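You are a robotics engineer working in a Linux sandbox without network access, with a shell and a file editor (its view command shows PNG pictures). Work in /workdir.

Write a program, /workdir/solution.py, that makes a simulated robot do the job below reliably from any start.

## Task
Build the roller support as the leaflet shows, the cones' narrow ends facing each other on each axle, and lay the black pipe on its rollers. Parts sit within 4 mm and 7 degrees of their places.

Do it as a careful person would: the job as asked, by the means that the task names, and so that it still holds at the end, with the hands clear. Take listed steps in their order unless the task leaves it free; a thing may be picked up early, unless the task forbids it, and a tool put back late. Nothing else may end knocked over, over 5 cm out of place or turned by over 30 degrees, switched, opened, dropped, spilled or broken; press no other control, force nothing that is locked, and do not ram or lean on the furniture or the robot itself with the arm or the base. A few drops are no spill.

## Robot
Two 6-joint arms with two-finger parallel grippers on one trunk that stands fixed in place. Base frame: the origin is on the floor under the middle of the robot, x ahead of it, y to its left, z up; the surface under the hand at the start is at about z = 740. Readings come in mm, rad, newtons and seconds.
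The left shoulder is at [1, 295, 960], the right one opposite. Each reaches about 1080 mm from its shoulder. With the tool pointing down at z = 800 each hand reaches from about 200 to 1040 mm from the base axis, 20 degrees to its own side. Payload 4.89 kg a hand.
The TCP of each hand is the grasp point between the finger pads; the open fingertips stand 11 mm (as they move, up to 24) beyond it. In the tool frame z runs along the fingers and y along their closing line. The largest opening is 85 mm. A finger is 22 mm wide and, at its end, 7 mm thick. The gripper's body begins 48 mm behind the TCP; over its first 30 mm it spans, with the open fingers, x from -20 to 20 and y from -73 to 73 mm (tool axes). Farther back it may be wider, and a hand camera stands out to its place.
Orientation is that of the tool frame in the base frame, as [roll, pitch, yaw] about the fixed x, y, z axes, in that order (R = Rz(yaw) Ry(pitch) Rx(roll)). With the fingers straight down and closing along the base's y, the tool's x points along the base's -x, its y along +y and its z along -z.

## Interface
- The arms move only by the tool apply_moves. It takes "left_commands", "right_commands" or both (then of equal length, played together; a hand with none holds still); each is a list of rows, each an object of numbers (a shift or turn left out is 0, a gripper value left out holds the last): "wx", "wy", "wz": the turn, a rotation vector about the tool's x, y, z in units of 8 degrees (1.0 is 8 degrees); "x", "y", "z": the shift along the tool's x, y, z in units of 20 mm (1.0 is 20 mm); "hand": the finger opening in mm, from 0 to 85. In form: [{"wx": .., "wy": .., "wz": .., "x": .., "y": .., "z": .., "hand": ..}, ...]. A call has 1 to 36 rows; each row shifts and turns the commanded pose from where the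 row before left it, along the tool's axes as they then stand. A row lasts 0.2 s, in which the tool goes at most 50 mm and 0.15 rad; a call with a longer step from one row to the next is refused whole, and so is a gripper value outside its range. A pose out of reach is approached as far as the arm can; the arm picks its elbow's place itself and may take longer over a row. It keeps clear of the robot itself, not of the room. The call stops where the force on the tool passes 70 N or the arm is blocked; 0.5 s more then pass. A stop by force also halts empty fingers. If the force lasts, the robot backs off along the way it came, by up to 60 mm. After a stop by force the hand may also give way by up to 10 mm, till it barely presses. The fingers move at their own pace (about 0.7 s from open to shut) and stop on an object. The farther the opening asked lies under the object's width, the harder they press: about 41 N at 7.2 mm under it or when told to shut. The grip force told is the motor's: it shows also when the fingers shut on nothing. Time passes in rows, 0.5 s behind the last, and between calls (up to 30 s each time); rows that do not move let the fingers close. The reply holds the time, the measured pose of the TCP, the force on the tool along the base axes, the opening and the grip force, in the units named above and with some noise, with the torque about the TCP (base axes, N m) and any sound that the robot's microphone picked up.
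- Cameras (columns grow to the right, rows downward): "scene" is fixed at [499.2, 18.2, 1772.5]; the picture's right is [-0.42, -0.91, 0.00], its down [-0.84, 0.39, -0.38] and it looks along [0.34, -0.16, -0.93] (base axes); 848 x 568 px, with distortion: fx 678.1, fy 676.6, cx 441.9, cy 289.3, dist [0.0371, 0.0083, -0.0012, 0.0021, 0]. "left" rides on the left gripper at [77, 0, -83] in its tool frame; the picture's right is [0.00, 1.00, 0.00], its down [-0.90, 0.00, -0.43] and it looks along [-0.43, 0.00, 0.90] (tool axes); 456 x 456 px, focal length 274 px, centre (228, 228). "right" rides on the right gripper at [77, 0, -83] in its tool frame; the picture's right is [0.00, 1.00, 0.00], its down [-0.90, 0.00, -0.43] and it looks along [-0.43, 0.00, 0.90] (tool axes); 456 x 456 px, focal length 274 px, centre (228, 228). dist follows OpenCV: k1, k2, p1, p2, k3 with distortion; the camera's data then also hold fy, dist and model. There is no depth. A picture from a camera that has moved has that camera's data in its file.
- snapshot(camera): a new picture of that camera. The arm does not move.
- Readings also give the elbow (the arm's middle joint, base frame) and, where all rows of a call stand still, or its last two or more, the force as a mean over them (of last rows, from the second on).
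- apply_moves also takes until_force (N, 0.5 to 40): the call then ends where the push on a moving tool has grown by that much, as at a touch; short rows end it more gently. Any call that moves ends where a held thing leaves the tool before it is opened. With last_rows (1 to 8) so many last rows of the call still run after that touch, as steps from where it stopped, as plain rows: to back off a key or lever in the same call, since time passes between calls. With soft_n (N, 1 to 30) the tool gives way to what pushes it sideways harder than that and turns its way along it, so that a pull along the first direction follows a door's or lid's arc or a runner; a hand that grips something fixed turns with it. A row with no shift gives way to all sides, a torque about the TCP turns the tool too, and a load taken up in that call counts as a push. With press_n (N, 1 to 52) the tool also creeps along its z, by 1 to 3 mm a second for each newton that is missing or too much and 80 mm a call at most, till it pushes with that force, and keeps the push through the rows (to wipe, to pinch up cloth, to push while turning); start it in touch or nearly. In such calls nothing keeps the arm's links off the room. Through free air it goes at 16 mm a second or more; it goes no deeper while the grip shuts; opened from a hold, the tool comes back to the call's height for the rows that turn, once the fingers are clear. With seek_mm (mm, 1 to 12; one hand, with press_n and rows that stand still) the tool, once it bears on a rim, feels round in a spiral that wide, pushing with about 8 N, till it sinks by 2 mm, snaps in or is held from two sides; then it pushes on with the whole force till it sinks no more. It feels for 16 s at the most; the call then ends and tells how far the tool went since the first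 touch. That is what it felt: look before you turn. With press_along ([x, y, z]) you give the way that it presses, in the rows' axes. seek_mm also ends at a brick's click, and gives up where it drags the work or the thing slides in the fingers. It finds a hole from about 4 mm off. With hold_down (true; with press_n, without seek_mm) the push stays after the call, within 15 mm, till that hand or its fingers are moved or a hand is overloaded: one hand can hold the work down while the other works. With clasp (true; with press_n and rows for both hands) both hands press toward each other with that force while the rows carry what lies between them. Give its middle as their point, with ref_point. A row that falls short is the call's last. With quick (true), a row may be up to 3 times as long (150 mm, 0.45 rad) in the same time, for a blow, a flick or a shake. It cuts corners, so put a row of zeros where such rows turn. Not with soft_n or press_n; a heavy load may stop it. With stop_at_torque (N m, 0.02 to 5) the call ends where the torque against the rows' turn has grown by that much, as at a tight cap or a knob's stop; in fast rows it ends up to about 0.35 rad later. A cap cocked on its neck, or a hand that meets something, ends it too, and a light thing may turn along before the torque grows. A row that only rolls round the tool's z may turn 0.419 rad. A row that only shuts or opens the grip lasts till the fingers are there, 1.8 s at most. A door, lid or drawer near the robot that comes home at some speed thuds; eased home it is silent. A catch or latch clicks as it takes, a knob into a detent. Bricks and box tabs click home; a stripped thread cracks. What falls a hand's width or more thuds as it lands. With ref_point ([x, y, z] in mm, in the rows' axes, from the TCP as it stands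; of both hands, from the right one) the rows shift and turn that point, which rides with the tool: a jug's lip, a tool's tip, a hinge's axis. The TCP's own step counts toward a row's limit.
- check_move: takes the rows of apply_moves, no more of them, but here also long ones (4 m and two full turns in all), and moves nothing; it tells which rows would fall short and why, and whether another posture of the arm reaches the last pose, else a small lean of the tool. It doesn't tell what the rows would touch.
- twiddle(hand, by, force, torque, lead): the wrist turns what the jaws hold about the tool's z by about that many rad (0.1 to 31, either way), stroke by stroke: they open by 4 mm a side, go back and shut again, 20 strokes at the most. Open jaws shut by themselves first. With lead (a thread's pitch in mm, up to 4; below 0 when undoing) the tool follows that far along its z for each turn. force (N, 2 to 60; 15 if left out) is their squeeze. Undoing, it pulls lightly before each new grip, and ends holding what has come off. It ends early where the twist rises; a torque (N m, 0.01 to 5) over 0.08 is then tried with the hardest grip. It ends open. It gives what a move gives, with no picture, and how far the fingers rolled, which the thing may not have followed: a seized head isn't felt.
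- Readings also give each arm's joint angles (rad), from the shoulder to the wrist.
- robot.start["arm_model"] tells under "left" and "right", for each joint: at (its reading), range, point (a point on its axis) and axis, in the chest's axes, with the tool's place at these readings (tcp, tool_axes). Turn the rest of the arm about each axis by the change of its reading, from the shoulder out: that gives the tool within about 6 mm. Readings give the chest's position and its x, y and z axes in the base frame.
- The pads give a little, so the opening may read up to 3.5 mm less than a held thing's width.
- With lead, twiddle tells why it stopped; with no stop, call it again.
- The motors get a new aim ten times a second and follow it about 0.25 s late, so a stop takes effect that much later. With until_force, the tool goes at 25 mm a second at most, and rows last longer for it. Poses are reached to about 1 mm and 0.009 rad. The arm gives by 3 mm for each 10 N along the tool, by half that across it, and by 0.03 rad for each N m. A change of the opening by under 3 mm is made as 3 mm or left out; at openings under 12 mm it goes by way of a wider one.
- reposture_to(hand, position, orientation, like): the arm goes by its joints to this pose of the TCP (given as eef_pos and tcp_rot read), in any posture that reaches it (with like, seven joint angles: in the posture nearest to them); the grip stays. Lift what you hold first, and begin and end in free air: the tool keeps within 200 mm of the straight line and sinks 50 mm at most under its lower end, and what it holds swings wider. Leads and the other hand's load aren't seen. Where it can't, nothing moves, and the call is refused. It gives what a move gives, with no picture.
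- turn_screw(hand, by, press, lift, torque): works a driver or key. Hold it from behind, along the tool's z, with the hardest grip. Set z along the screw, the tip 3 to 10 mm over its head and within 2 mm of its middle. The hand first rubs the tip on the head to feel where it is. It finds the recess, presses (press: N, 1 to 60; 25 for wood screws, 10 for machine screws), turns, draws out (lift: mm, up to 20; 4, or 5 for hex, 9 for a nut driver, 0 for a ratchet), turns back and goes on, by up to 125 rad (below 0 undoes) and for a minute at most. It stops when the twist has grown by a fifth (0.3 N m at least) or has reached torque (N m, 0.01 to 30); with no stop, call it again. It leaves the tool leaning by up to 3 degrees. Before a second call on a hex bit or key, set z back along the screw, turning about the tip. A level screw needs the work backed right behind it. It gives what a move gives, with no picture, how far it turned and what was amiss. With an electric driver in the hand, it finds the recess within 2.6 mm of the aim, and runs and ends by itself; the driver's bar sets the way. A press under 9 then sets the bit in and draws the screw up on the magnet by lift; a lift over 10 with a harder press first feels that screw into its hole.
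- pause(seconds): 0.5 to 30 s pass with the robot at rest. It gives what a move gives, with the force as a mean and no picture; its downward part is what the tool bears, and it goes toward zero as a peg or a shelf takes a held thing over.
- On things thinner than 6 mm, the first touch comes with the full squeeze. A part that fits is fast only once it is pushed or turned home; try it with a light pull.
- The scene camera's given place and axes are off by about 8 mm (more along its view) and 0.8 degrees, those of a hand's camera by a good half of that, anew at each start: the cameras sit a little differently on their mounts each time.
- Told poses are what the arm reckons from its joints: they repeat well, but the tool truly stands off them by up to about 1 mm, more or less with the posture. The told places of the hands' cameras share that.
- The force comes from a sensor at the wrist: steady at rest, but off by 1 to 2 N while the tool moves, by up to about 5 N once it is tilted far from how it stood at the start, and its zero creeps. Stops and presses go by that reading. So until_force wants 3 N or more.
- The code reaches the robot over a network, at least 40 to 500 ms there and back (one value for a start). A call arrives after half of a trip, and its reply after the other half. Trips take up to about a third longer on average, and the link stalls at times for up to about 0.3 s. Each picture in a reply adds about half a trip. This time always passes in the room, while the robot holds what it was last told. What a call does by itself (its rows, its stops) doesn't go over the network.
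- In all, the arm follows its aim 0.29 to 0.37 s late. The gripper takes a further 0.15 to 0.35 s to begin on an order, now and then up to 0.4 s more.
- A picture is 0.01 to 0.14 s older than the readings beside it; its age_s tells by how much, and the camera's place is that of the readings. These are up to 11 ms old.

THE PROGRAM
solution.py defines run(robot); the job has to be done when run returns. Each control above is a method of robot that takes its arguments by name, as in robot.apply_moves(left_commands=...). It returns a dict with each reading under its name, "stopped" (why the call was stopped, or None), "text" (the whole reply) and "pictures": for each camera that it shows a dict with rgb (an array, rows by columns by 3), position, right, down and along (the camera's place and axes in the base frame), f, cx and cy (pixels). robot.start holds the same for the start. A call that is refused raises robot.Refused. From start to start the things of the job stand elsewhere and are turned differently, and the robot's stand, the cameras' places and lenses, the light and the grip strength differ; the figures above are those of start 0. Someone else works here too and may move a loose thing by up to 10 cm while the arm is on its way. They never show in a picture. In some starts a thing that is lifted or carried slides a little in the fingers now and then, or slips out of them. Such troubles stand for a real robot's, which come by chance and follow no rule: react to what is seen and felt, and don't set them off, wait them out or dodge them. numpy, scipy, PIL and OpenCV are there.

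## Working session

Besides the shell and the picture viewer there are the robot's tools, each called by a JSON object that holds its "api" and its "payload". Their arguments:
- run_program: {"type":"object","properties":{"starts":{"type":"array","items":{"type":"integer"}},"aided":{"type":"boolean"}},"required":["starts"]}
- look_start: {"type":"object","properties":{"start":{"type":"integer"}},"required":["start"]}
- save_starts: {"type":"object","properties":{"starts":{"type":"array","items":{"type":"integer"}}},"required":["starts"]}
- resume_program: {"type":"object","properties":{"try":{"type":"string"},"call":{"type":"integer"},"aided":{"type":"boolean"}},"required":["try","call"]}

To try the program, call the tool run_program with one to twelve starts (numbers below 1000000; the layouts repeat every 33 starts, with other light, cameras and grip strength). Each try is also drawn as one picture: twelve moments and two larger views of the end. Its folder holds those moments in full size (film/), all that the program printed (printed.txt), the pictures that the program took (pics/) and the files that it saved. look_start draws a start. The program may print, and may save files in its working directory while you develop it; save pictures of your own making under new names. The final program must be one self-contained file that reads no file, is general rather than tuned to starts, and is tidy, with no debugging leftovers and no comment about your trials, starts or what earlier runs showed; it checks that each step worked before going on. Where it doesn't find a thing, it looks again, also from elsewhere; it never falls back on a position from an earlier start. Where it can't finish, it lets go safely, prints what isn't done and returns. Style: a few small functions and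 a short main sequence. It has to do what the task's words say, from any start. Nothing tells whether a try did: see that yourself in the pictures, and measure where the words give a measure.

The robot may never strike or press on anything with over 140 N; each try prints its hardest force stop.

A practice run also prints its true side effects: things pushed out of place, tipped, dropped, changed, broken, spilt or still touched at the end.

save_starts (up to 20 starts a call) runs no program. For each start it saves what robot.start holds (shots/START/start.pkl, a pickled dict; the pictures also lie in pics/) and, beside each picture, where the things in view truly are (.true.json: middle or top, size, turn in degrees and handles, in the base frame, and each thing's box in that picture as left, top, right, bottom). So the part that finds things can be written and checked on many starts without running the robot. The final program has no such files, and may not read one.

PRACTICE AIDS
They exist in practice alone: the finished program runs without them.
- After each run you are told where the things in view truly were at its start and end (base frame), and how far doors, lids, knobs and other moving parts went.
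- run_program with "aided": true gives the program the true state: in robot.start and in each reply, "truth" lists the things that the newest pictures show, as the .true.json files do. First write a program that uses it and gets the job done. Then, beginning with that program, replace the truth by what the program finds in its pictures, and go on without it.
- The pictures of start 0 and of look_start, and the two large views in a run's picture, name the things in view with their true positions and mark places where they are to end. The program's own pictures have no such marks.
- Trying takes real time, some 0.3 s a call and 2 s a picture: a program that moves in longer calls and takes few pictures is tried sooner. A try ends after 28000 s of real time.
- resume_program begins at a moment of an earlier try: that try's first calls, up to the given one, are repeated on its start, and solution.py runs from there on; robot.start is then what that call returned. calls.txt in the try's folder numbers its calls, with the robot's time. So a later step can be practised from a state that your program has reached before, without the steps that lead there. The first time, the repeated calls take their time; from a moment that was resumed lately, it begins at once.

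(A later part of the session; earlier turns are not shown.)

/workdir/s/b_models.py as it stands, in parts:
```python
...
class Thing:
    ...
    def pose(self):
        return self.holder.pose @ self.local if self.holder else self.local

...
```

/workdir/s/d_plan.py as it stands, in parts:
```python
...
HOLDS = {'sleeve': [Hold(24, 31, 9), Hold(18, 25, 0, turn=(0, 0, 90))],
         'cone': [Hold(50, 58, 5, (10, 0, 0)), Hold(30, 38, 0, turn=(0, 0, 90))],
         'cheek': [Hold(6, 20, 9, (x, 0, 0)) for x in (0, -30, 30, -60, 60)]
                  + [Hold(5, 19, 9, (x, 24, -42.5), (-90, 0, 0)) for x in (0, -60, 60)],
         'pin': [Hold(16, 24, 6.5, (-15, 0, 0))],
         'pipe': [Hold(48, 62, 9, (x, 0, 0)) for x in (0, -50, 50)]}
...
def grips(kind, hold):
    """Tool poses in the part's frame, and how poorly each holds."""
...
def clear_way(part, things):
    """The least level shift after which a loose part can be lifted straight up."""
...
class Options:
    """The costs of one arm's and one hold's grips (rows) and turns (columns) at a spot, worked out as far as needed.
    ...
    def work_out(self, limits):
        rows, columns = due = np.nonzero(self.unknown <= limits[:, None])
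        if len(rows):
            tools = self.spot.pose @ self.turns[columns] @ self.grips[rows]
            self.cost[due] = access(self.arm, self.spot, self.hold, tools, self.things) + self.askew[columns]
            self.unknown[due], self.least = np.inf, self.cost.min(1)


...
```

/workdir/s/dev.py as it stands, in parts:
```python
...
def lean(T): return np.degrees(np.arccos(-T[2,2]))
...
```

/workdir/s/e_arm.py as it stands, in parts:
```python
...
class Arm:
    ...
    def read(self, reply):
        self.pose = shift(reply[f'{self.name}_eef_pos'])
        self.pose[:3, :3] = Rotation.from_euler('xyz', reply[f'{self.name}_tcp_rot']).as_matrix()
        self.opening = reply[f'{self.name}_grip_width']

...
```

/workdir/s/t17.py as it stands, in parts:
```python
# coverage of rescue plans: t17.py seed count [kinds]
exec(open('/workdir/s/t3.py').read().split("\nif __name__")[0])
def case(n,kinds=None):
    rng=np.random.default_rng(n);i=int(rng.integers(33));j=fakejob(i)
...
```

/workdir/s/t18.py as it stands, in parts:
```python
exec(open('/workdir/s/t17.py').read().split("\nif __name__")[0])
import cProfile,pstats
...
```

```bash
cd /workdir/s; cat > t19.py <<'E'
exec(open('/workdir/s/t17.py').read().split("\nif __name__")[0])
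def pick(j,p,things):
    best=(np.inf,)
    for arm in j.arms:
      for hi,h in enumerate(HOLDS[p.kind]):
        o=Options(things,arm,h,p,False);o.work_out(np.full(len(o.grips),99.));c=o.least+grips(p.kind,h)[1]
        if c.min()<best[0]: r=c.argmin();best=(round(c.min(),1),arm.name,hi,round(lean(p.pose@o.turns[o.cost[r].argmin()]@o.grips[r])))
    return best
for n in map(int,sys.argv[1].split(',')):
    j,seat,p,txt=case(n,sys.argv[2:]);T=[t for t in j.things if t is not p];p.way=clear_way(p,T)
    o=f'{txt} yaw {np.degrees(np.arctan2(p.pose[1,0],p.pose[0,0])):.0f} way {p.way.round()} pick {pick(j,p,T)}'
    w=p.way;p.way=3*Z;o+=f' | noway {pick(j,p,T)}';p.way=w
    o+=f' | only bench {pick(j,p,[j.bench,j.room])}'
    print(o.replace('np.float64',''),flush=True)
E
(python3 t19.py 202,212,214,217,205 sleeve > /tmp/a.txt & python3 t19.py 219,232,233,210,227 sleeve > /tmp/b.txt; wait); cat /tmp/a.txt /tmp/b.txt
```

```text
202 L6 s1 sleeve t1 h6 b[ -9. 200.] c[-29. 223.] yaw 114 way [-9.  5.  3.] pick (inf,) | noway (inf,) | only bench (inf,)
212 L0 s6 sleeve t0 h6 b[   2. -378.] c[-105. -352.] yaw -2 way [-10.  17.   3.] pick (inf,) | noway (inf,) | only bench (inf,)
214 L0 s1 sleeve t1 h6 b[ -2. 175.] c[ 98. 162.] yaw -13 way [-10. -17.   3.] pick (inf,) | noway (inf,) | only bench (inf,)
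217 L24 s7 sleeve t1 h6 b[ -8. 323.] c[ 208. -119.] yaw 113 way [ -0. -20.   3.] pick (inf,) | noway ((8.7), 'R', 0, 37) | only bench (inf,)
205 L17 s6 sleeve t1 h10 b[-139.  -25.] c[-37. -46.] yaw -51 way [35. 20.  3.] pick (inf,) | noway (inf,) | only bench ((1.1), 'R', 0, 0)
219 L4 s0 sleeve t0 h6 b[  -4. -194.] c[ 54. 157.] yaw 18 way [-30.   0.   3.] pick (inf,) | noway (inf,) | only bench ((5.3), 'R', 0, 14)
232 L21 s6 sleeve t1 h0 b[ -27. -412.] c[ 202. -305.] yaw 118 way [0. 0. 3.] pick (inf,) | noway (inf,) | only bench (inf,)
233 L3 s1 sleeve t1 h0 b[-24. 203.] c[-28. 175.] yaw 5 way [0. 0. 3.] pick (inf,) | noway (inf,) | only bench ((10.0), 'R', 0, 53)
210 L8 s7 sleeve t1 h10 b[-114.   57.] c[-26.  63.] yaw -106 way [-15.  26.   3.] pick (inf,) | noway (inf,) | only bench ((1.1), 'R', 0, 0)
227 L13 s7 sleeve t0 h10 b[-117.   80.] c[-50. -44.] yaw 64 way [-30.   0.   3.] pick (inf,) | noway (inf,) | only bench ((1.0), 'L', 0, 0)
```

```bash
cd /workdir/s; ls -la; cat mk.sh; cat a_geom.py; cat b_models.py
```

```text
total 196
drwxr-xr-x 3 agent agent  4096 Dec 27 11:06 .
drwxr-xr-x 8 agent agent  4096 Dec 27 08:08 ..
-rw-r--r-- 1 agent agent  3047 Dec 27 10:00 a_geom.py
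-rw-r--r-- 1 agent agent  9721 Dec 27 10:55 b_models.py
-rw-r--r-- 1 agent agent 17555 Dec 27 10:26 c_vision.py
-rw-r--r-- 1 agent agent  2546 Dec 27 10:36 chk.py
-rw-r--r-- 1 agent agent 11262 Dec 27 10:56 d_plan.py
-rw-r--r-- 1 agent agent  3078 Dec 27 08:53 dev.py
-rw-r--r-- 1 agent agent  2719 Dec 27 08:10 dimfit.py
-rw-r--r-- 1 agent agent  4829 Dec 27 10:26 e_arm.py
-rw-r--r-- 1 agent agent   283 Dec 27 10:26 ed.py
-rw-r--r-- 1 agent agent 12715 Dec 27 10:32 f_job.py
-rw-r--r-- 1 agent agent   349 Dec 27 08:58 hv.py
-rwxr-xr-x 1 agent agent   331 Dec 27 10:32 mk.sh
drwxr-xr-x 2 agent agent  4096 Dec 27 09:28 old
-rw-r--r-- 1 agent agent   367 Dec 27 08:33 pv.py
-rw-r--r-- 1 agent agent   864 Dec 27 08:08 t1.py
-rw-r--r-- 1 agent agent  1282 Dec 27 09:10 t10.py
-rw-r--r-- 1 agent agent   990 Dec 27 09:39 t11.py
-rw-r--r-- 1 agent agent   759 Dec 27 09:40 t12.py
-rw-r--r-- 1 agent agent  1188 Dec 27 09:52 t13.py
-rw-r--r-- 1 agent agent   453 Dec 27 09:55 t14.py
-rw-r--r-- 1 agent agent   334 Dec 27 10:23 t15.py
-rw-r--r-- 1 agent agent  1613 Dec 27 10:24 t16.py
-rw-r--r-- 1 agent agent  2353 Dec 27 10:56 t17.py
-rw-r--r-- 1 agent agent   254 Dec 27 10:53 t18.py
-rw-r--r-- 1 agent agent   844 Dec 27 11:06 t19.py
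-rw-r--r-- 1 agent agent  4075 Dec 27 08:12 t2.py
-rw-r--r-- 1 agent agent  1295 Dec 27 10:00 t3.py
-rw-r--r-- 1 agent agent    96 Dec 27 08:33 t4.py
-rw-r--r-- 1 agent agent   332 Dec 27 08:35 t5.py
-rw-r--r-- 1 agent agent  1199 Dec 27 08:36 t6.py
-rw-r--r-- 1 agent agent  1656 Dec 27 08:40 t7.py
-rw-r--r-- 1 agent agent   863 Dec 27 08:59 t8.py
-rw-r--r-- 1 agent agent   952 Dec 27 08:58 t9.py
-rw-r--r-- 1 agent agent  6184 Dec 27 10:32 wrap.py
#!/bin/sh
# mk.sh [final | drops-dict]
cd /workdir/s; cat a_*.py b_*.py c_*.py d_*.py e_*.py f_*.py > ../solution.py
[ "$1" = final ] || sed "s/^_DROPS = {}  #DROPS/_DROPS = ${1:-{\}}/" wrap.py >> ../solution.py; python3 -c "import ast;ast.parse(open('../solution.py').read())"; wc -l ../solution.py; grep "^_DROPS" ../solution.py
"""Build the roller support and lay the pipe on its rollers.

Every thing is modelled as a few convex solids. The same models are fitted to the hand
cameras' pictures and used to choose grips and paths. Lengths are in mm, angles in degrees,
and a pose is a 4 x 4 matrix in the base frame.
"""
from collections import namedtuple
from contextlib import suppress
from functools import cache, partial
from itertools import product

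import cv2
import numpy as np
from scipy.linalg import block_diag
from scipy.ndimage import gaussian_filter1d
from scipy.spatial import ConvexHull
from scipy.spatial.transform import Rotation

X, Y, Z = np.eye(3)
TABLE = 740


class Trouble(Exception):
    """A step did not work."""


class Missing(Trouble):
    """A thing is not where it was."""

    def __init__(self, thing):
        super().__init__(f'the {thing.kind} is not where it was')
        self.thing = thing


# ---------------------------------------------------------------- poses

def shift(*place):
    pose = np.eye(4)
    pose[:3, 3] = np.hstack(place)
    return pose


def turn(axis, degrees=1):
    pose = np.eye(4)
    pose[:3, :3] = Rotation.from_rotvec(np.multiply(axis, degrees), degrees=True).as_matrix()
    return pose


def apply(pose, points):
    return points @ pose[:3, :3].T + pose[:3, 3]


def unit(vectors):
    return vectors / np.maximum(np.linalg.norm(vectors, axis=-1, keepdims=True), 1e-9)


def offset(pose, other):
    """The shift and the rotation vector that lead from pose to other, in pose's axes."""
    step = inv(pose) @ other
    return step[:3, 3], Rotation.from_matrix(step[:3, :3]).as_rotvec(degrees=True)


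inv, norm = np.linalg.inv, np.linalg.norm
DOWN = turn(Y, 180)


# ---------------------------------------------------------------- shapes

class Solid:
    """A convex body of one paint."""
    BEVELS = unit(np.array([d for d in product((-1, 0, 1), repeat=3) if any(d)]))

    def __init__(self, paint, corners):
        self.paint, self.corners = paint, np.array(corners, float)
        faces = ConvexHull(self.corners).equations[:, :3]
        self.normals = np.unique(np.vstack([faces, self.BEVELS]).round(5), axis=0)
        self.limits = (self.corners @ self.normals.T).max(0)
        self.low, self.high = self.corners.min(0), self.corners.max(0)

    def hit(self, origin, rays):
        """How far each ray runs before it enters the body."""
        slope = rays @ self.normals.T
        reach = (self.limits - self.normals @ origin) / np.where(slope == 0, 1e-9, slope)
        enter = np.where(slope < 0, reach, -np.inf).max(1)
        leave = np.where(slope < 0, np.inf, reach).min(1)
        return np.where((0 < enter) & (enter < leave), enter, np.inf)


def box(paint, xs, ys, zs):
    return Solid(paint, list(product(xs, ys, zs)))


def lathe(paint, profile, y=0, z=0):
    """A turned body along x; its profile is pairs of x and radius."""
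    angles = np.arange(32) * np.pi / 16
    return Solid(paint, [(x, y + r * np.cos(a), z + r * np.sin(a)) for x, r in profile for a in angles])


AXLE_Y, AXLE_Z, AXLE_END, PIN_HOLE = (-50, 50), 55, -121.5, -109
PEG_Y, PEG_Z = {'sleeve': (-387, -183, 183, 387), 'cone': (-325, -245, 245, 325)}, 55
HALF_LENGTH, SAG = {'sleeve': 9, 'cone': 15}, .6
REVERSIBLE = ('sleeve', 'pipe')
RESTING_TILTS = {'sleeve': [0 * Y, 90 * Y], 'cone': [90 * Y, -90 * Y, -29 * Y], 'pin': [0 * Y, -90 * Y],
                 'cheek': [0 * Y, 90 * X, 90 * Y, -90 * Y]}


def bench_shape():
    """The racks, the pin block and the pipe's cradle, from the table top midway between the racks."""
    solids = []
    for side in (-1, 1):
        solids += [box('wood', (12.5, 24.5), (side * 165, side * 405), (6, 66)),
                   box('wood', (-11.3, 28.3), (side * 150.2, side * 419.8), (0, 6))]
    solids += [box('wood', (-236.3, -116.7), (368.2, 411.8), (0, 6)), box('wood', (-221.3, -131.7), (376, 404), (6, 34)),
               box('wood', (-211, -151), (-349.8, -190.2), (0, 6))]
    for kind, places in PEG_Y.items():
        end = -2 * HALF_LENGTH[kind] - 2
        for y in places:
            solids += [lathe('wood', [(0, 6.5), (end + 2, 6.5), (end, 4.5)], y, PEG_Z),
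                       lathe('wood', [(0, 9.5), (12.5, 9.5)], y, PEG_Z)]
    return solids


SHAPES = {
    'bench': bench_shape(),
    'room': [box('table', (-290, 240), (-505, 457), (-40, 0)), box('paper', (-200, 400), (495, 900), (-700, 1200)),
             box('paper', (-1200, 400), (-700, -508), (-700, 1200)), box('paper', (246, 400), (-700, 900), (-700, 1200)),
             Solid('paper', [(x, y, z) for x, z in ((52, 0), (204, 255), (240, 0)) for y in (-217, 217)])],
    'chair': [box('red', (-158.8, 11), (-90, 90), (0, 10)), box('red', (0, 8), (-75, 75), (10, 69))]
             + [lathe('steel', [(0, 6.5), (AXLE_END + 3, 6.5), (AXLE_END, 3.5)], y, AXLE_Z) for y in AXLE_Y],
    'sleeve': [lathe('brass', [(-9, 12), (9, 12)])],
    'cone': [lathe('cream', [(-15, 14), (5, 25), (15, 25)])],
    'cheek': [box('red', (-75, 75), (-3, 3), (-45, 14)), box('red', (-75, 75), (3, 31), (-45, -40))],
    'pin': [lathe('blue', [(-24.5, 6), (-21.5, 8), (-8.5, 8)]), lathe('mirror', [(-8.5, 4), (.5, 4)]),
            lathe('mirror', [(.5, 2.2), (20, 2.2), (24.5, 1)])],
    'pipe': [lathe('yellow', [(end * 88, 24.4), (end * 100.2, 24.4)]) for end in (-1, 1)]
            + [lathe('black', [(-88, 23.8), (88, 23.8)])],
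}


class Thing:
    """A part, or a place for one. It rides on its holder; a shift by way (holder's axes) frees it from there."""

    def __init__(self, kind, local, holder=None, way=(0, 0, 0), solids=None):
        self.kind, self.local, self.holder, self.way = kind, local, holder, np.array(way, float)
        self.solids = solids or SHAPES[kind]
        self.corners = np.vstack([solid.corners for solid in self.solids])
        self.bounds = np.array(list(product(*zip(self.corners.min(0), self.corners.max(0)))))

    @property
    def pose(self):
        return self.holder.pose @ self.local if self.holder else self.local

    @property
    def way_out(self):
        return self.holder.pose[:3, :3] @ self.way if self.holder else self.way

    def settle(self, pose, holder=None, way=(0, 0, 0)):
        self.local, self.holder, self.way = inv(holder.pose) @ pose if holder else pose, holder, np.array(way, float)


def resting_poses(kind, step):
    """The ways that a thing can lie on the table, with the middle of its first solid over the origin."""
    thing = Thing(kind, None)
    for tilt in RESTING_TILTS.get(kind, [0 * Y]):
        upright = abs(tilt[1]) == 90 and kind != 'cheek'
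        yaws = range(-8, 9, 2) if kind == 'bench' else range(0, 180 if kind in REVERSIBLE else 360, step)
        for yaw in [0] if upright else yaws:
            pose = turn(Z, yaw) @ turn(tilt) @ shift(-thing.solids[0].corners.mean(0))
            yield shift(0, 0, TABLE - apply(pose, thing.corners)[:, 2].min()) @ pose


def on_peg(bench, kind, peg_kind, y, flip=0):
    place = shift(-HALF_LENGTH[kind], y, PEG_Z - SAG) @ turn(Z, flip)
    return Thing(kind, place, bench, (-2 * HALF_LENGTH[peg_kind] - 7, 0, 0))


def stock(bench):
    """The parts in their holders."""
    return ([on_peg(bench, kind, kind, y) for kind, places in PEG_Y.items() for y in places]
            + [Thing('pin', shift(x, 390, 34.5) @ turn(Y, 90), bench, (0, 0, 30)) for x in (-206.5, -146.5)]
            + [Thing('pipe', shift(-181, -270, 29.5) @ turn(Z, 90), bench, (0, 0, 12))])


def leaflet(chair):
    """The parts' places on the chair, in the leaflet's order."""
    seats = []
    for kind, x, flip in (('sleeve', -9, 0), ('cone', -33, 0), ('cone', -63, 180), ('sleeve', -87, 0)):
        way = (AXLE_END - 5 - HALF_LENGTH[kind] - x, 0, 0)
        seats += [Thing(kind, shift(x, y, AXLE_Z) @ turn(Z, flip), chair, way) for y in AXLE_Y]
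    seats.append(Thing('cheek', shift(-99, 0, AXLE_Z + .7) @ turn(Z, 90), chair, (AXLE_END - 8 + 99, 0, 0)))
    seats += [Thing('pin', shift(PIN_HOLE, y, AXLE_Z + 7) @ turn(Y, 90), chair, (0, 0, 29)) for y in AXLE_Y]
    seats.append(Thing('pipe', shift(-48, 0, AXLE_Z + 40.7) @ turn(Z, 90), chair, (0, 0, 12)))
    return seats


# ---------------------------------------------------------------- the hand's and the arm's shape

def fingertip(opening):
    """How far the fingertips stand beyond the TCP."""
    return 24 - 13 * (opening / 85) ** 3


def finger_sections(opening):
    """Rows of z, half width in x, inner y and outer y, from the body to the tip."""
    tip, half = fingertip(opening), opening / 2
    return np.array([(-80, 20, 0, 73), (-58, 20, 0, 62 + half / 4), (-57, 20, 12 + half / 4, 61 + half / 4),
                     (tip - 43, 15, half + 1, half + 29), (tip - 37, 13, half, half + 13),
                     (tip - 6, 11, half, half + 12.5), (tip, 11, half, half + 7)])


def hand_shape(opening):
    rows = finger_sections(opening)
    return [Solid('hand', [(s * (x + 1), side * y, z) for z, x, *ys in rows[i:i + 2] for y in ys for s in (-1, 1)])
            for i in (0, 2, 3, 4, 5) for side in (-1, 1)]


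def hand_points(poses, opening, every=1):
    """Points on the fingers' edges at each tool pose."""
    rows = finger_sections(opening)
    heights = np.r_[-80:rows[3, 0]:9, np.linspace(rows[3, 0], rows[5, 0], 10), rows[6, 0]]
    sections = np.transpose([np.interp(heights, rows[:, 0], column) for column in rows.T])
    points = [(s * x, side * y, z, 1) for z, x, inner, outer in sections for side in (-1, 1)
              for s, y in ((-1, inner), (-1, outer), (0, outer), (1, outer), (1, inner))]
    return np.array(points[::-every]) @ poses[..., :3, :].swapaxes(-1, -2)


def limbs(side, poses):
    """For tool poses: balls (x, y, z, radius) that cover the forearm, the wrist and the camera,
    the reach to spare, and the angle of the last joint."""
    place, x, z = poses[..., :3, 3], poses[..., :3, 0], poses[..., :3, 2]
    base, flange = np.array([60, 420 * side, 960]), place - 242 * z
    east, north = (flange - base)[..., 0], (flange - base)[..., 1]
    heading = np.arctan2(north, east) + side * np.arcsin(134 / np.maximum(np.hypot(east, north), 135))
    out = np.cos(heading)[..., None] * X + np.sin(heading)[..., None] * Y
    across = np.cross(Z, out)
    pivot = unit(np.cross(z, across))
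    knuckle = flange - 100 * pivot
    wrist = knuckle + 127 * side * across
    far, high = ((wrist - base) * out).sum(-1), (wrist - base)[..., 2]
    span = np.hypot(far, high)
    rise = np.arctan2(high, far) + np.arccos(np.clip((425 ** 2 - 392 ** 2 + span ** 2) / (850 * span), -1, 1))
    elbow = base + 425 * (np.cos(rise)[..., None] * out + np.sin(rise)[..., None] * Z) - 7 * side * across
    links = [(elbow + 24 * side * across, wrist + 24 * side * across, 50, 11), (wrist, knuckle - 20 * pivot, 44, 4),
             (knuckle, flange - 20 * z, 44, 3), (flange, place - 105 * z, 42, 4),
             (place + 85 * x - 95 * z, place + 40 * x - 130 * z, 25, 3), (place - 44 * x - 100 * z,) * 2 + (26, 1)]
    balls = [np.concatenate([a + (b - a) * t, np.full_like(a[..., :1], radius)], -1)
             for a, b, radius, count in links for t in np.linspace(0, 1, count)]
    roll = np.degrees(np.arctan2((np.cross(x, pivot) * z).sum(-1), -(pivot * x).sum(-1)))
    return np.stack(balls, -2), np.minimum(817 - span, 400 * (.92 - abs((z * across).sum(-1)))), roll


def gap(points, things, radius=0, within=6):
    """The least distance from things to each set of points, or of balls round them."""
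    columns = np.ascontiguousarray(points.reshape(-1, 3).T)
    radius = np.broadcast_to(radius, points.shape[:-1]).ravel()
    least, margin = np.full(len(radius), float(within)), radius.max(initial=0) + within

    def near(columns, boxes):
        """For each box with points close to it: its number and theirs."""
        first, last = columns.min(1, initial=np.inf), columns.max(1, initial=-np.inf)
        for number, (low, high) in enumerate(np.array(boxes) + [[-margin], [margin]]):
            if all(first < high) and all(last > low):
                yield number, np.flatnonzero(((columns > low[:, None]) & (columns < high[:, None])).all(0))

    bounds = [apply(thing.pose, thing.bounds) for thing in things]
    for number, rough in near(columns, [(corners.min(0), corners.max(0)) for corners in bounds]):
        pose, solids = things[number].pose, things[number].solids
        local = pose[:3, :3].T @ (columns[:, rough] - pose[:3, 3:])
        for number, close in near(local, [(solid.low, solid.high) for solid in solids]):
            distance = (solids[number].normals @ local[:, close] - solids[number].limits[:, None]).max(0)
            least[rough[close]] = np.minimum(least[rough[close]], distance - radius[rough[close]])
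    return least.reshape(points.shape[:-1]).min(-1)
```

```bash
cd /workdir/s; cat c_vision.py
```

```text
# ---------------------------------------------------------------- seeing

PAINTS = {'table': (140, 140, 140), 'paper': (200, 200, 200), 'mirror': (170, 170, 170), 'hand': (30, 30, 30),
          'steel': (170, 170, 170), 'black': (55, 55, 58), 'red': (140, 45, 42), 'brass': (165, 120, 30),
          'yellow': (210, 175, 35), 'wood': (120, 85, 45), 'blue': (50, 90, 165), 'cream': (185, 177, 157)}
PAINT = {name: number for number, name in enumerate(PAINTS)}
COLOURS = np.array(list(PAINTS.values()), float)


def hue(colours, grey=140):
    """Which of a few distinct paints each colour shows, beside a table as bright as grey."""
    r, g, b = np.moveaxis(colours, -1, 0)
    light, yellow = colours.max(-1) / grey, (g - b) / np.maximum(r - b, 1)
    full = np.ptp(colours, axis=-1) / (colours.max(-1) + 10)
    tests = {'hand': light < .3, 'blue': (full > .3) & (b > r), 'red': (full > .3) & (yellow < .27), 'brass': full > .6,
             'wood': full > .3, 'cream': (light > 1.5) | (light > .9) & (r - b > .08 * grey) & (yellow > .4)}
    return np.select(list(tests.values()), [PAINT[name] for name in tests], PAINT['table'])


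def whiteness(pictures):
    """The colour cast of a camera, from the grey table in its pictures."""
    rgb = np.vstack([cv2.blur(picture['rgb'], (5, 5))[:260:4, ::4].reshape(-1, 3) for picture in pictures]) + 1.
    rgb = rgb[(rgb.min(1) > 45) & (rgb.max(1) < 245) & (rgb.min(1) > .6 * rgb.max(1))]
    return np.median(rgb / rgb.mean(1, keepdims=True), 0)


def contrast(front, back):
    """The mix of R, G and B in which the front paint stands out, whatever the shading."""
    step = COLOURS[front] - COLOURS[back]
    hue = step - step.mean(-1, keepdims=True)
    stark = (front == PAINT['black']) & (back == PAINT['table']) | (front == PAINT['cream']) & (back == PAINT['hand'])
    stark |= front == PAINT['mirror']
    return unit(hue) * (norm(hue, axis=-1) > 15)[:, None] + .3 * unit(step) * stark[:, None]


class View:
    """One picture of a hand's camera."""

    def __init__(self, arm, picture):
        self.arm, self.focal = arm, picture['f']
        self.rgb = (picture['rgb'] / arm.white).astype(np.float32)
        self.centre = np.array([picture['cx'], picture['cy']]) - .5
        self.told = shift(picture['position'])
        self.told[:3, :3] = np.transpose([picture['right'], picture['down'], picture['along']])
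        self.hand = Thing('hand', arm.pose, solids=hand_shape(arm.opening))

    @property
    def camera(self):
        return self.told @ self.arm.mount

    def project(self, points):
        local = apply(inv(self.camera), points)
        return local[..., :2] / np.maximum(local[..., 2:], 1) * self.focal + self.centre

    def rays(self, pixels):
        return unit(np.c_[(pixels - self.centre) / self.focal, np.ones(len(pixels))] @ self.camera[:3, :3].T)

    def inside(self, pixels):
        return ((pixels > 2) & (pixels < 2 * self.centre - 2)).all(-1)

    def cast(self, things, pixels):
        """The paint that the models show at each pixel, and how far away it is."""
        rays, paint = self.rays(pixels), np.zeros(len(pixels), int)
        depth = np.full(len(pixels), np.inf)
        for thing in things + [self.hand]:
            eye, local = apply(inv(thing.pose), self.camera[:3, 3]), rays @ thing.pose[:3, :3]
            for solid in thing.solids:
                middle, size = (solid.low + solid.high) / 2 - eye, norm(solid.high - solid.low) / 2
                near = np.flatnonzero(middle @ middle - (local @ middle) ** 2 < size ** 2)
                reach = solid.hit(eye, local[near])
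                first = reach < depth[near]
                paint[near[first]], depth[near[first]] = PAINT[solid.paint], reach[first]
        return paint, depth

    def outline(self, thing, things):
        """Visible points on a thing's outline, their outward ways in the picture, and the paints on both sides."""
        rows = [np.zeros((0, 6))]
        for solid in thing.solids:
            corners = apply(thing.pose, solid.corners)
            if solid.paint in ('table', 'paper') or apply(inv(self.camera), corners)[:, 2].min() < 15:
                continue
            pixels = self.project(corners)
            ring = cv2.convexHull(pixels.astype(np.float32), returnPoints=False)[:, 0]
            ring = np.r_[ring, ring[0]]
            sides = np.diff(pixels[ring], axis=0)
            ends = np.r_[0, np.cumsum(norm(sides, axis=1))]
            along = np.arange(.5, ends[-1], np.clip(ends[-1] / 150, 1.5, 5))
            points = np.transpose([np.interp(along, ends, values) for values in corners[ring].T])
            outward = unit(sides[np.searchsorted(ends, along) - 1, ::-1] * (1, -1))
            rows.append(np.c_[points, outward, np.full(len(along), PAINT[solid.paint])])
        rows = np.vstack(rows)
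        rows = rows[self.inside(self.project(rows[:, :3]))]
        points, outward, front = rows[:, :3], rows[:, 3:5], rows[:, 5].astype(int)
        probes = self.project(points) + np.array([-2, -.3, .3, 2])[:, None, None] * outward
        paint, depth = (found.reshape(4, -1) for found in self.cast(things, probes.reshape(-1, 2)))
        seen = (paint[0] == front) & (paint[1] == front) & (paint[2] == paint[3])
        seen &= depth[1:3].min(0) > norm(points - self.camera[:3, 3], axis=1) - 25
        seen &= contrast(front, paint[3]).any(1)
        return points[seen], outward[seen], front[seen], paint[3, seen]

    def edges(self, points, outward, front, back, reach):
        """How many pixels outward of each outline point the picture's edge lies, and how clear it is."""
        steps = np.arange(-reach - 3, reach + 3.1, .5)
        line = (self.project(points)[:, None] + steps[:, None] * outward[:, None]).astype(np.float32)
        colours = cv2.remap(self.rgb, line, None, cv2.INTER_LINEAR, borderMode=cv2.BORDER_REPLICATE)
        fall = -2 * gaussian_filter1d(np.einsum('nsc,nc->ns', colours, contrast(front, back)), 2, order=1)
        fall = np.where((front == PAINT['mirror'])[:, None], abs(fall), fall)
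        best = fall[:, 6:-6].argmax(1) + 6
        before, peak, after = (fall[np.arange(len(best)), best + i] for i in (-1, 0, 1))
        error = steps[best] + .25 * (before - after) / np.minimum(before - 2 * peak + after, -1e-6)
        found = (peak >= np.maximum(before, after)) & (peak > 1.5)
        return np.where(found, error, reach), found * np.minimum(peak / 6, 1)

    def pull(self, points, outward, frame):
        """Pixels that outline points move outward for each mm and degree that a frame moves."""
        local = apply(inv(self.camera), points)
        grade = np.c_[outward, -(outward * local[:, :2]).sum(1) / local[:, 2]] * self.focal / local[:, 2:]
        grade = grade @ self.camera[:3, :3].T @ frame[:3, :3]
        return np.c_[grade, np.radians(np.cross(apply(inv(frame), points), grade))]


def nudge(step):
    return shift(step[:3]) @ turn(step[3:6])


def play(thing, level, height=0, tilt=0, yaw=0):
    """Freedom for a thing to shift and turn along the room's axes."""
    return block_diag(thing.pose[:3, :3].T * (level, level, height), thing.pose[:3, :3].T * (tilt, tilt, yaw))


def slack(thing, wide):
    """Freedom for a thing to slide along its way out of its holder."""
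    along = unit(thing.pose[:3, :3].T @ thing.way_out)
    return block_diag(4 * np.outer(along, along) + np.eye(3) * (2 if wide else .3), np.eye(3) * (5 if wide else .5))


def fit(views, things, free, reach, calibrate=False):
    """Move things onto the pictures' edges, and with calibrate the camera's mount too.

    For each thing to be moved, free holds six likely motions in its own axes; what it holds goes along.
    Returns for each the share of its outline that the pictures confirm.
    """
    arm, moving = views[0].arm, list(free)
    measured = [thing for thing in things if thing in free or thing.holder in free]
    starts, mount = [thing.local for thing in moving], arm.mount
    motions = block_diag(*free.values(), np.diag([6, 6, 6, 1, 1, 1]) * calibrate, .3 * np.eye(len(PAINTS)))
    state, size = np.zeros(len(motions)), 6 * len(moving) + 6
    for reach in (reach, reach, max(reach / 2, 3), max(reach / 4, 3), 3):
        rows = [np.zeros((0, len(motions) + 4))]
        for view, (number, thing) in product(views, enumerate(measured)):
            points, outward, front, back = view.outline(thing, things)
            if len(points):
                error, weight = view.edges(points, outward, front, back, reach)
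                grade = np.hstack([view.pull(points, outward, other.pose) if other in (thing, thing.holder)
                                   else np.zeros((len(points), 6)) for other in moving]
                                  + [-view.pull(points, outward, view.camera), np.eye(len(PAINTS))[front]]) @ motions
                leeway = np.maximum(1, .7 * view.focal / norm(points - view.camera[:3, 3], axis=1))
                rows.append(np.c_[grade, error + grade[:, :size] @ state[:size], weight, leeway, [number] * len(points)])
        rows = np.vstack(rows)
        grade, (error, weight, leeway, owner) = rows[:, :-4], rows[:, -4:].T
        for spread in np.geomspace(reach, reach / 5, 6):
            trust = weight / (1 + ((error - grade @ state) / spread) ** 2) ** 2 / (2 * spread) ** 2
            state = np.linalg.solve(grade.T * trust @ grade + np.eye(len(state)), grade.T * trust @ error)
        steps = motions @ state
        for number, thing in enumerate(moving):
            thing.local = starts[number] @ nudge(steps[6 * number:])
        arm.mount = mount @ nudge(steps[size - 6:])
    good = (weight > 0) & (abs(error - grade @ state) < leeway)
    return {thing: good[owner == number].sum() / ((owner == number).sum() + 10) for number, thing in enumerate(measured)}


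def follow_load(view, things):
    """Correct the pose of a held part that has slid down in the fingers; returns whether it has.

    Its turn is left alone where the outline tells little about it.
    """
    part, down = view.arm.load, unit(-view.hand.pose[2, :3] * (1, 0, 1))
    before, turning = part.local, part.kind not in ('sleeve', 'pin')

    def rate(slide, twist, freedom):
        part.local = shift(slide * down) @ turn(Y, twist) @ before
        axes = part.local[:3, :3].T
        free = block_diag(axes @ np.c_[freedom * down, Y, np.cross(down, Y)], axes * (0, freedom * turning, 0))
        share = fit([view], things, {part: free}, 8)[part]
        return share - .005 * norm(offset(before, part.local)[1]), part.local

    kept, found = rate(0, 0, .1)[0], before
    if kept < .55:
        starts = product((0, 6, 12, 18, 24), (0, -11, 11) if turning else (0,))
        share, pose = max((rate(*start, 5) for start in starts), key=lambda result: result[0])
        if share > kept + .2 and norm(apply(pose - before, part.corners), axis=1).max() > 4:
            found = shift(0, before[1, 3] - pose[1, 3], 0) @ pose
    part.local = found
    return found is not before


class Patches:
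    """A picture's coarse hues, beside those that the known things explain."""
    STEP = 3

    def __init__(self, view, known):
        colours = cv2.blur(view.rgb, (3, 3))[::self.STEP, ::self.STEP]
        pixels = np.argwhere(colours[..., 0] >= 0)[:, ::-1] * self.STEP
        paint, self.depth = (found.reshape(colours.shape[:2]) for found in view.cast(known, pixels))
        self.view, self.seen = view, hue(colours, np.median(colours[paint == PAINT['table']]))
        expected = hue(COLOURS)[paint]
        self.news = (expected != self.seen) & (paint != PAINT['paper']) & (self.seen != PAINT['hand'])
        self.news &= (expected != PAINT['brass']) | (self.seen != PAINT['wood'])

    def fits(self, wanted, cell=...):
        """Whether pixels show a hue that nothing else explains; brass in the shade looks like wood."""
        seen = self.seen[cell]
        return self.news[cell] & ((seen == wanted) | (seen == PAINT['wood']) & (wanted == PAINT['brass']))

    def places(self, wanted, height):
        """The spots on the floor under such pixels, if they lie at that height."""
        rays = self.view.rays(np.argwhere(self.fits(wanted))[:, ::-1] * self.STEP)
        rays, eye = rays[rays[:, 2] < -.4], self.view.camera[:3, 3]
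        return (eye + rays * (height - eye[2]) / rays[:, 2:]) * (1, 1, 0)

    def agreement(self, points, wanted):
        pixels = self.view.project(points)
        inside = self.view.inside(pixels)
        cell = tuple(np.moveaxis(np.round(pixels[..., ::-1] * inside[..., None] / self.STEP).astype(int), -1, 0))
        visible = inside & (norm(points - self.view.camera[:3, 3], axis=-1) < self.depth[cell] + 10)
        wrong = (self.seen[cell] != wanted) & (self.seen[cell] != PAINT['hand'])
        return (visible * np.where(self.fits(wanted, cell), 1, -.7 * wrong)).mean(-1)


class Search:
    """The search for one thing in a set of pictures."""
    Find = namedtuple('Find', 'share pose holder way')

    def __init__(self, views, thing, things):
        self.views, self.thing, self.things = views, thing, things
        self.others = [other for other in things if thing not in (other, other.holder)]
        self.finds, self.dice = [self.Find(0, thing.pose, thing.holder, thing.way)], np.random.default_rng(0)
        solids = [(np.eye(4), solid) for solid in thing.solids[:4] if np.ptp(PAINTS[solid.paint]) > 20]
        solids += [(part.local, part.solids[0]) for part in things if part.holder is thing and part.kind != 'room']
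        count = 80 // len(solids)
        self.points = np.vstack([self.dice.dirichlet(np.full(len(solid.corners), 2 / len(solid.corners)), count)
                                 @ apply(local, solid.corners) for local, solid in solids])
        self.hues = np.repeat(hue(COLOURS[[PAINT[solid.paint] for _, solid in solids]]), count)
        self.patches = [Patches(view, self.others) for view in views]

    @property
    def best(self):
        return max(self.finds, key=lambda find: find.share)

    def agreement(self, points):
        return sum(seen.agreement(points, self.hues) for seen in self.patches)

    def guesses(self, rises, count):
        """Resting poses, lifted by the rises, at which the pictures show the thing's paint; the best first."""
        found, chosen = [], []
        for pose, rise in product(resting_poses(self.thing.kind, 10 * len(rises)), rises):
            level = apply(pose, self.thing.solids[0].corners.mean(0))[2] + rise
            places = np.vstack([seen.places(self.hues[0], level) for seen in self.patches])
            places = np.unique(np.round(places / 5), axis=0) * 5 + rise * Z
            for chair in (other for other in self.others if other.kind == 'chair' and not rise):
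                base, local = chair.solids[0], apply(inv(chair.pose), places)
                places[((local > base.low) & (local < base.high))[:, :2].all(1), 2] = base.high[2]
            if len(places):
                score = self.agreement(places[:, None] + apply(pose, self.points))
                found.append((score.max(), shift(places[score.argmax()]) @ pose))
        for score, pose in sorted(found, key=lambda guess: -guess[0]):
            if score > .25 and all(norm(way) > 20 or norm(twist) > 25 for way, twist in (offset(pose, old) for old in chosen)):
                chosen.append(pose)
        return chosen[:count]

    def tumbled(self, pose):
        """A nearby pose, at any tilt, that covers more of the thing's paint."""
        for spread in (1, 1, .6, .4):
            steps = self.dice.normal(size=(150, 6)) * spread * (6, 6, 6, 12, 12, 12)
            poses = np.array([pose] + [pose @ nudge(step) for step in steps])
            pose = poses[self.agreement(self.points @ poses[:, :3, :3].swapaxes(1, 2) + poses[:, None, :3, 3]).argmax()]
        return pose

    def attempt(self, pose, holder=None, way=(0, 0, 0), height=0, tilt=0):
        thing = self.thing
        thing.settle(pose, holder, way)
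        start, along = thing.local, unit(thing.way)
        for _ in range(2 if tilt else 1):
            free = slack(thing, True) if holder else play(thing, 15, height, tilt, 10)
            share = fit(self.views, self.things, {thing: free}, 12)[thing]
        points = apply(thing.pose, np.vstack([thing.corners, thing.solids[0].corners.mean(0)]))
        if gap(points, [other for other in self.others if other is not holder]) > -4:
            way = thing.way - along * ((thing.local - start)[:3, 3] @ along)
            self.finds.append(self.Find(share - .08 * bool(tilt), thing.pose, holder, way))

    def run(self, spots=()):
        """Put the thing where the pictures show it best, be that on the way to one of the spots; returns how sure that is."""
        kind = self.thing.kind
        self.attempt(*self.best[1:])
        for spot, share in product(spots, (0, .2, .4, .6)):
            self.attempt(shift(share * spot.way_out) @ spot.pose, spot.holder, (1 - share) * spot.way)
        for pose in self.guesses([0], 6 if kind in ('bench', 'chair') else 14):
            self.attempt(pose, height=5 * (kind == 'bench'))
        if kind == 'chair':
            for pose in [self.best.pose @ shift(x, 0, 0) @ turn(Z, 180) for x in (-175, -150, -125)]:
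                self.attempt(pose)
        elif kind != 'bench' and self.best.share < .7:
            for pose in [self.best.pose] + [self.tumbled(pose) for pose in self.guesses([5, 30, 60], 8)]:
                self.attempt(pose, height=15, tilt=15)
        self.thing.settle(*self.best[1:])
        return self.best.share
```

```bash
cd /workdir/s; cat d_plan.py
```

```text
# ---------------------------------------------------------------- choosing grips and paths

# A way to hold a part: the width between the pads, the opening to come and go with, the half length and the middle
# of the line that the pads hold, and the turn from the part's axes that puts x along that line and y across the pads.
Hold = namedtuple('Hold', 'width opening half middle turn', defaults=[(0, 0, 0), (0, 0, 0)])
HOLDS = {'sleeve': [Hold(24, 31, 9), Hold(18, 25, 0, turn=(0, 0, 90))],
         'cone': [Hold(50, 58, 5, (10, 0, 0)), Hold(30, 38, 0, turn=(0, 0, 90))],
         'cheek': [Hold(6, 20, 9, (x, 0, 0)) for x in (0, -30, 30, -60, 60)]
                  + [Hold(5, 19, 9, (x, 24, -42.5), (-90, 0, 0)) for x in (0, -60, 60)],
         'pin': [Hold(16, 24, 6.5, (-15, 0, 0))],
         'pipe': [Hold(48, 62, 9, (x, 0, 0)) for x in (0, -50, 50)]}
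BACK = 45
Move = namedtuple('Move', 'cost arm hold grip part pick seat')


@cache
def grips(kind, hold):
    """Tool poses in the part's frame, and how poorly each holds."""
    line, tip, poses, costs = np.linspace(-1, 1, 9)[:, None] * hold.half * X, fingertip(hold.width), [], []
    flips = (0,) if kind in REVERSIBLE else (0, 180)
    pitches = np.arange(-90, 91, 7.5) if hold.half else [0]
    for flip, pitch, aside, depth in product(flips, pitches, (-8.5, -6, -3, 0, 3, 6, 8.5), (2.5, 4.5, 7, 10.5, 15, 20, 26)):
        grip = turn(Y, pitch) @ turn(Z, flip) @ DOWN @ shift(aside, 0, depth - tip)
        x, _, z = apply(inv(grip), line).T
        cover = np.clip(np.minimum(11 - abs(x), tip - z) / 3, 0, 1).mean()
        if cover > .28:
            poses.append(shift(hold.middle) @ turn(hold.turn) @ grip)
            costs.append(3 * (1 - cover) + .01 * abs(aside) + 4.5 * (1 - depth / 26) ** 2 + 2 * (hold != HOLDS[kind][0]))
    return np.array(poses), np.array(costs)


@cache
def symmetries(kind):
    """The turns that leave a part as it is."""
    spins = [0] if kind == 'cheek' else range(0, 360, 15 if kind == 'pin' else 6)
    flips = (0, 180) if kind in REVERSIBLE else (0,)
    return np.array([turn(X, spin) @ turn(Z, flip) for spin in spins for flip in flips])


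def leaning(poses):
    lean = np.degrees(np.arccos(np.clip(-poses[..., 2, 2], -1, 1)))
    return np.where(lean < 78, (lean / 30) ** 2, np.inf)


def strain(arm, poses):
    """How awkward tool poses are for an arm; infinite where it can't take them or would touch the room."""
    balls, spare, roll = limbs(arm.side, poses)
    able = (spare > 5) & (abs(roll) < 168)
    clear = np.zeros(able.shape)
    clear[able] = gap(balls[able][..., :3], [arm.room], balls[able][..., 3], 20)
    cost = leaning(poses) + (np.maximum(60 - spare, 0) / 45) ** 2 + (roll / 170) ** 8 / 2 + ((20 - clear) / 11) ** 2
    return np.where(able & (clear > 4), cost, np.inf)


def clear_way(part, things):
    """The least level shift after which a loose part can be lifted straight up."""
    grids = [(solid, np.array(list(product(*np.linspace(solid.low, solid.high, 9).T)))) for solid in part.solids]
    inner = [grid[(grid @ solid.normals.T < solid.limits + .1).all(1)] for solid, grid in grids]
    points = apply(part.pose, np.vstack([part.corners, *inner]))
    least = np.where(np.arange(24) < 10, min(gap(points, things), 0) - 1, 2)
    for length, yaw in [(0, 0), *product(range(10, 100, 10), range(0, 360, 30))]:
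        way = length * turn(Z, yaw)[:3, 0] + 3 * Z
        path = np.vstack([np.linspace(0, way, 8), np.linspace(way + 3 * Z, way + 80 * Z, 16)])
        if (gap(points + path[:, None], things) > least).all():
            return way
    return 3 * Z


def access(arm, spot, hold, tools, things, margin=1.2):
    """The cost of taking or leaving a part at a spot with each of these tool poses; infinite where it can't be done.

    The empty hand comes and goes along its fingers, the loaded one along the spot's way.
    """
    back, out = -BACK * tools[:, :3, 2], np.broadcast_to(spot.way_out, (len(tools), 3))
    others, cost = [thing for thing in things if thing is not spot], np.zeros(len(tools))
    clear = gap(hand_points(tools, hold.opening, 9), others)
    for (share, rise), loaded in product(((0, 0), (1, 0), (1, 60), (.3, 0), (.65, 0), (1, 20), (1, 40)), (False, True)):
        able = (cost < np.inf) & (clear > margin)
        if not able.any():
            break
        poses = tools[able].copy()
        poses[:, :3, 3] += share * (out if loaded else back)[able] + rise * Z
        if share in (0, 1) and rise in (0, 60):
            cost[able] = np.maximum(cost[able], strain(arm, poses))
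        balls = limbs(arm.side, poses)[0]
        clear[able] = np.min([clear[able], gap(hand_points(poses, hold.width if loaded else hold.opening), others),
                              gap(balls[..., :3], others, balls[..., 3], 12) / 2], 0)
    for failed in arm.failures:
        cost += 5 * np.exp(-norm((tools - failed) / (.3, .3, .3, 20), axis=(1, 2)) ** 2)
    return np.where(clear > margin, cost + ((6 - clear) / 3.5) ** 2, np.inf)


class Options:
    """The costs of one arm's and one hold's grips (rows) and turns (columns) at a spot, worked out as far as needed.

    A loose cheek may also be pinched askew; the pads then set it straight.
    """

    def __init__(self, things, arm, hold, spot, loose_cheek):
        self.things, self.arm, self.hold, self.spot = things, arm, hold, spot
        self.grips, self.turns = grips(spot.kind, hold)[0], symmetries(spot.kind)
        if not spot.holder and spot not in arm.things:
            self.turns = self.turns[::5]
        self.askew = np.zeros(len(self.turns))
        if loose_cheek and not any(hold.turn):
            tilts = np.array([0, -8, 8, -15, 15, -19, 19, -23, 23])
            self.turns, self.askew = np.array([turn(X, tilt) for tilt in tilts]), abs(tilts) / 10
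        self.cost = leaning(spot.pose @ self.turns @ self.grips[:, None])
        self.unknown, self.least = self.cost.copy(), self.cost.min(1)

    def work_out(self, limits):
        rows, columns = due = np.nonzero(self.unknown <= limits[:, None])
        if len(rows):
            tools = self.spot.pose @ self.turns[columns] @ self.grips[rows]
            self.cost[due] = access(self.arm, self.spot, self.hold, tools, self.things) + self.askew[columns]
            self.unknown[due], self.least = np.inf, self.cost.min(1)


def best_move(options, arms, parts, seats, limit):
    """The easiest way within a limit for one hand to bring one of the parts to one of the seats, or None."""
    moves = []
    for arm, hold in product(arms, HOLDS[parts[0].kind]):
        poses, poorly = grips(parts[0].kind, hold)
        ends = [[options(arm, hold, spot, spots is parts and spot.kind == 'cheek' and not spot.holder) for spot in spots]
                for spots in (parts, seats)]
        for near, far in (ends, ends[::-1]):
            rest = poorly + np.min([end.least for end in far], 0)
            for end in near:
                end.work_out(limit - rest)
        total = rest + np.min([end.least for end in near], 0)
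        row = total.argmin()
        if total[row] <= limit:
            source, target = (min(group, key=lambda end: end.least[row]) for group in ends)
            moves.append(Move(total[row], arm, hold, poses[row], source.spot, source.turns[source.cost[row].argmin()], target.spot))
    return min(moves, key=lambda move: move.cost, default=None)


def next_move(arms, parts, seat, stopovers, things):
    """The first move of the shortest chain of easy moves that brings one of the parts to the seat."""
    options = cache(partial(Options, things))
    for most in (8.5, 12, 20):
        goals, spots = [seat], stopovers
        while goals:
            for limit in np.geomspace(.5, most, 8):
                if move := best_move(options, arms, parts, goals, limit):
                    return move
            goals = [spot for spot in spots if any(best_move(options, arms, [spot], goals, most / n) for n in (4, 2, 1))]
            spots = [spot for spot in spots if spot not in goals]
    raise Trouble(f'no hand can bring a {seat.kind}')


def best_drop(arm, seat):
    """The turn of a seat at which an arm leaves its load most easily, the way it holds it now, or None."""
    turns, others = symmetries(seat.kind), [thing for thing in arm.things if thing is not arm.load]
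    costs = access(arm, seat, arm.hold, seat.pose @ turns @ inv(arm.load.local), others, 0)
    return turns[costs.argmin()] if costs.min() < np.inf else None


def entry(arm, seat, drop):
    """The tool pose at which the load stands at the beginning of a seat's way."""
    return shift(seat.way_out) @ seat.pose @ drop @ inv(arm.load.local)


def pointing(place, along):
    """A tool pose with the fingers along a downward direction."""
    axis = np.cross(-Z, unit(along))
    return shift(place) @ turn(unit(axis), np.degrees(np.arcsin(norm(axis)))) @ DOWN


def rolled(side, pose, roll):
    """The pose turned about the fingers till the last joint stands at roll."""
    return pose @ turn(Z, roll - limbs(side, pose)[2])


def raised(arm, pose):
    """The pose lifted till the hand and its load clear all that stands on the table."""
    tops = [apply(thing.pose, thing.corners)[:, 2].max() for thing in arm.things if thing not in (arm.room, arm.load)]
    points = np.vstack([hand_points(pose, 40), apply(pose, np.array([[110, 0, -95]]))]
                       + ([apply(pose @ arm.load.local, arm.load.corners)] if arm.load else []))
    return shift(0, 0, max(max(tops + [TABLE + 87]) + 18 - points[:, 2].min(), 0)) @ pose


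def sweep(side, start, goal):
    """Poses from start to goal that don't take the last joint past its stop."""
    rolls = limbs(side, np.array([start, goal]))[2]
    (place, along), (way, swing) = start[:3, [3, 2]].T, (goal - start)[:3, [3, 2]].T
    count = int(max(norm(way) / 42, norm(swing) / .09, abs(rolls[1] - rolls[0]) / 6.5)) + 1
    return [rolled(side, pointing(place + t * way, along + t * swing), np.interp(t, (0, 1), rolls))
            for t in np.linspace(0, 1, count + 1)[1:]]


def route(arm, goal):
    """A path over the things on the table that keeps the arm off the room, and how much it strains the arm."""
    side, start, end = arm.side, raised(arm, arm.aim), raised(arm, goal)
    hub = pointing((640, arm.room.pose[1, 3] + 200 * side, TABLE + 165), -Z)
    detour = [rolled(side, hub, roll) for roll in limbs(side, np.array([start, end]))[2]]
    paths = []
    for stops in ([start, end], [start, *detour, end]):
        path = np.array([raised(arm, pose) for a, b in zip(stops, stops[1:]) for pose in sweep(side, a, b)])
        costs = strain(arm, path)
        paths.append(([start, *path, goal], costs.max() - costs[[0, -1]].max().clip(max=50) + len(stops) / 4))
    return min(paths, key=lambda found: found[1])


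def viewpoint(arm, target, distance, roll):
    """An easy tool pose that points at the target, with the last joint near roll, or None."""
    leans = product(np.arange(-.8, .9, .2), repeat=2)
    poses = [pointing(target, (x, y, -1)) @ shift(0, 0, -distance) for x, y in leans]
    poses = np.array([raised(arm, rolled(arm.side, pose, roll)) for pose in poses])
    costs = strain(arm, poses)
    return poses[costs.argmin()] if costs.min() < np.inf else None
```

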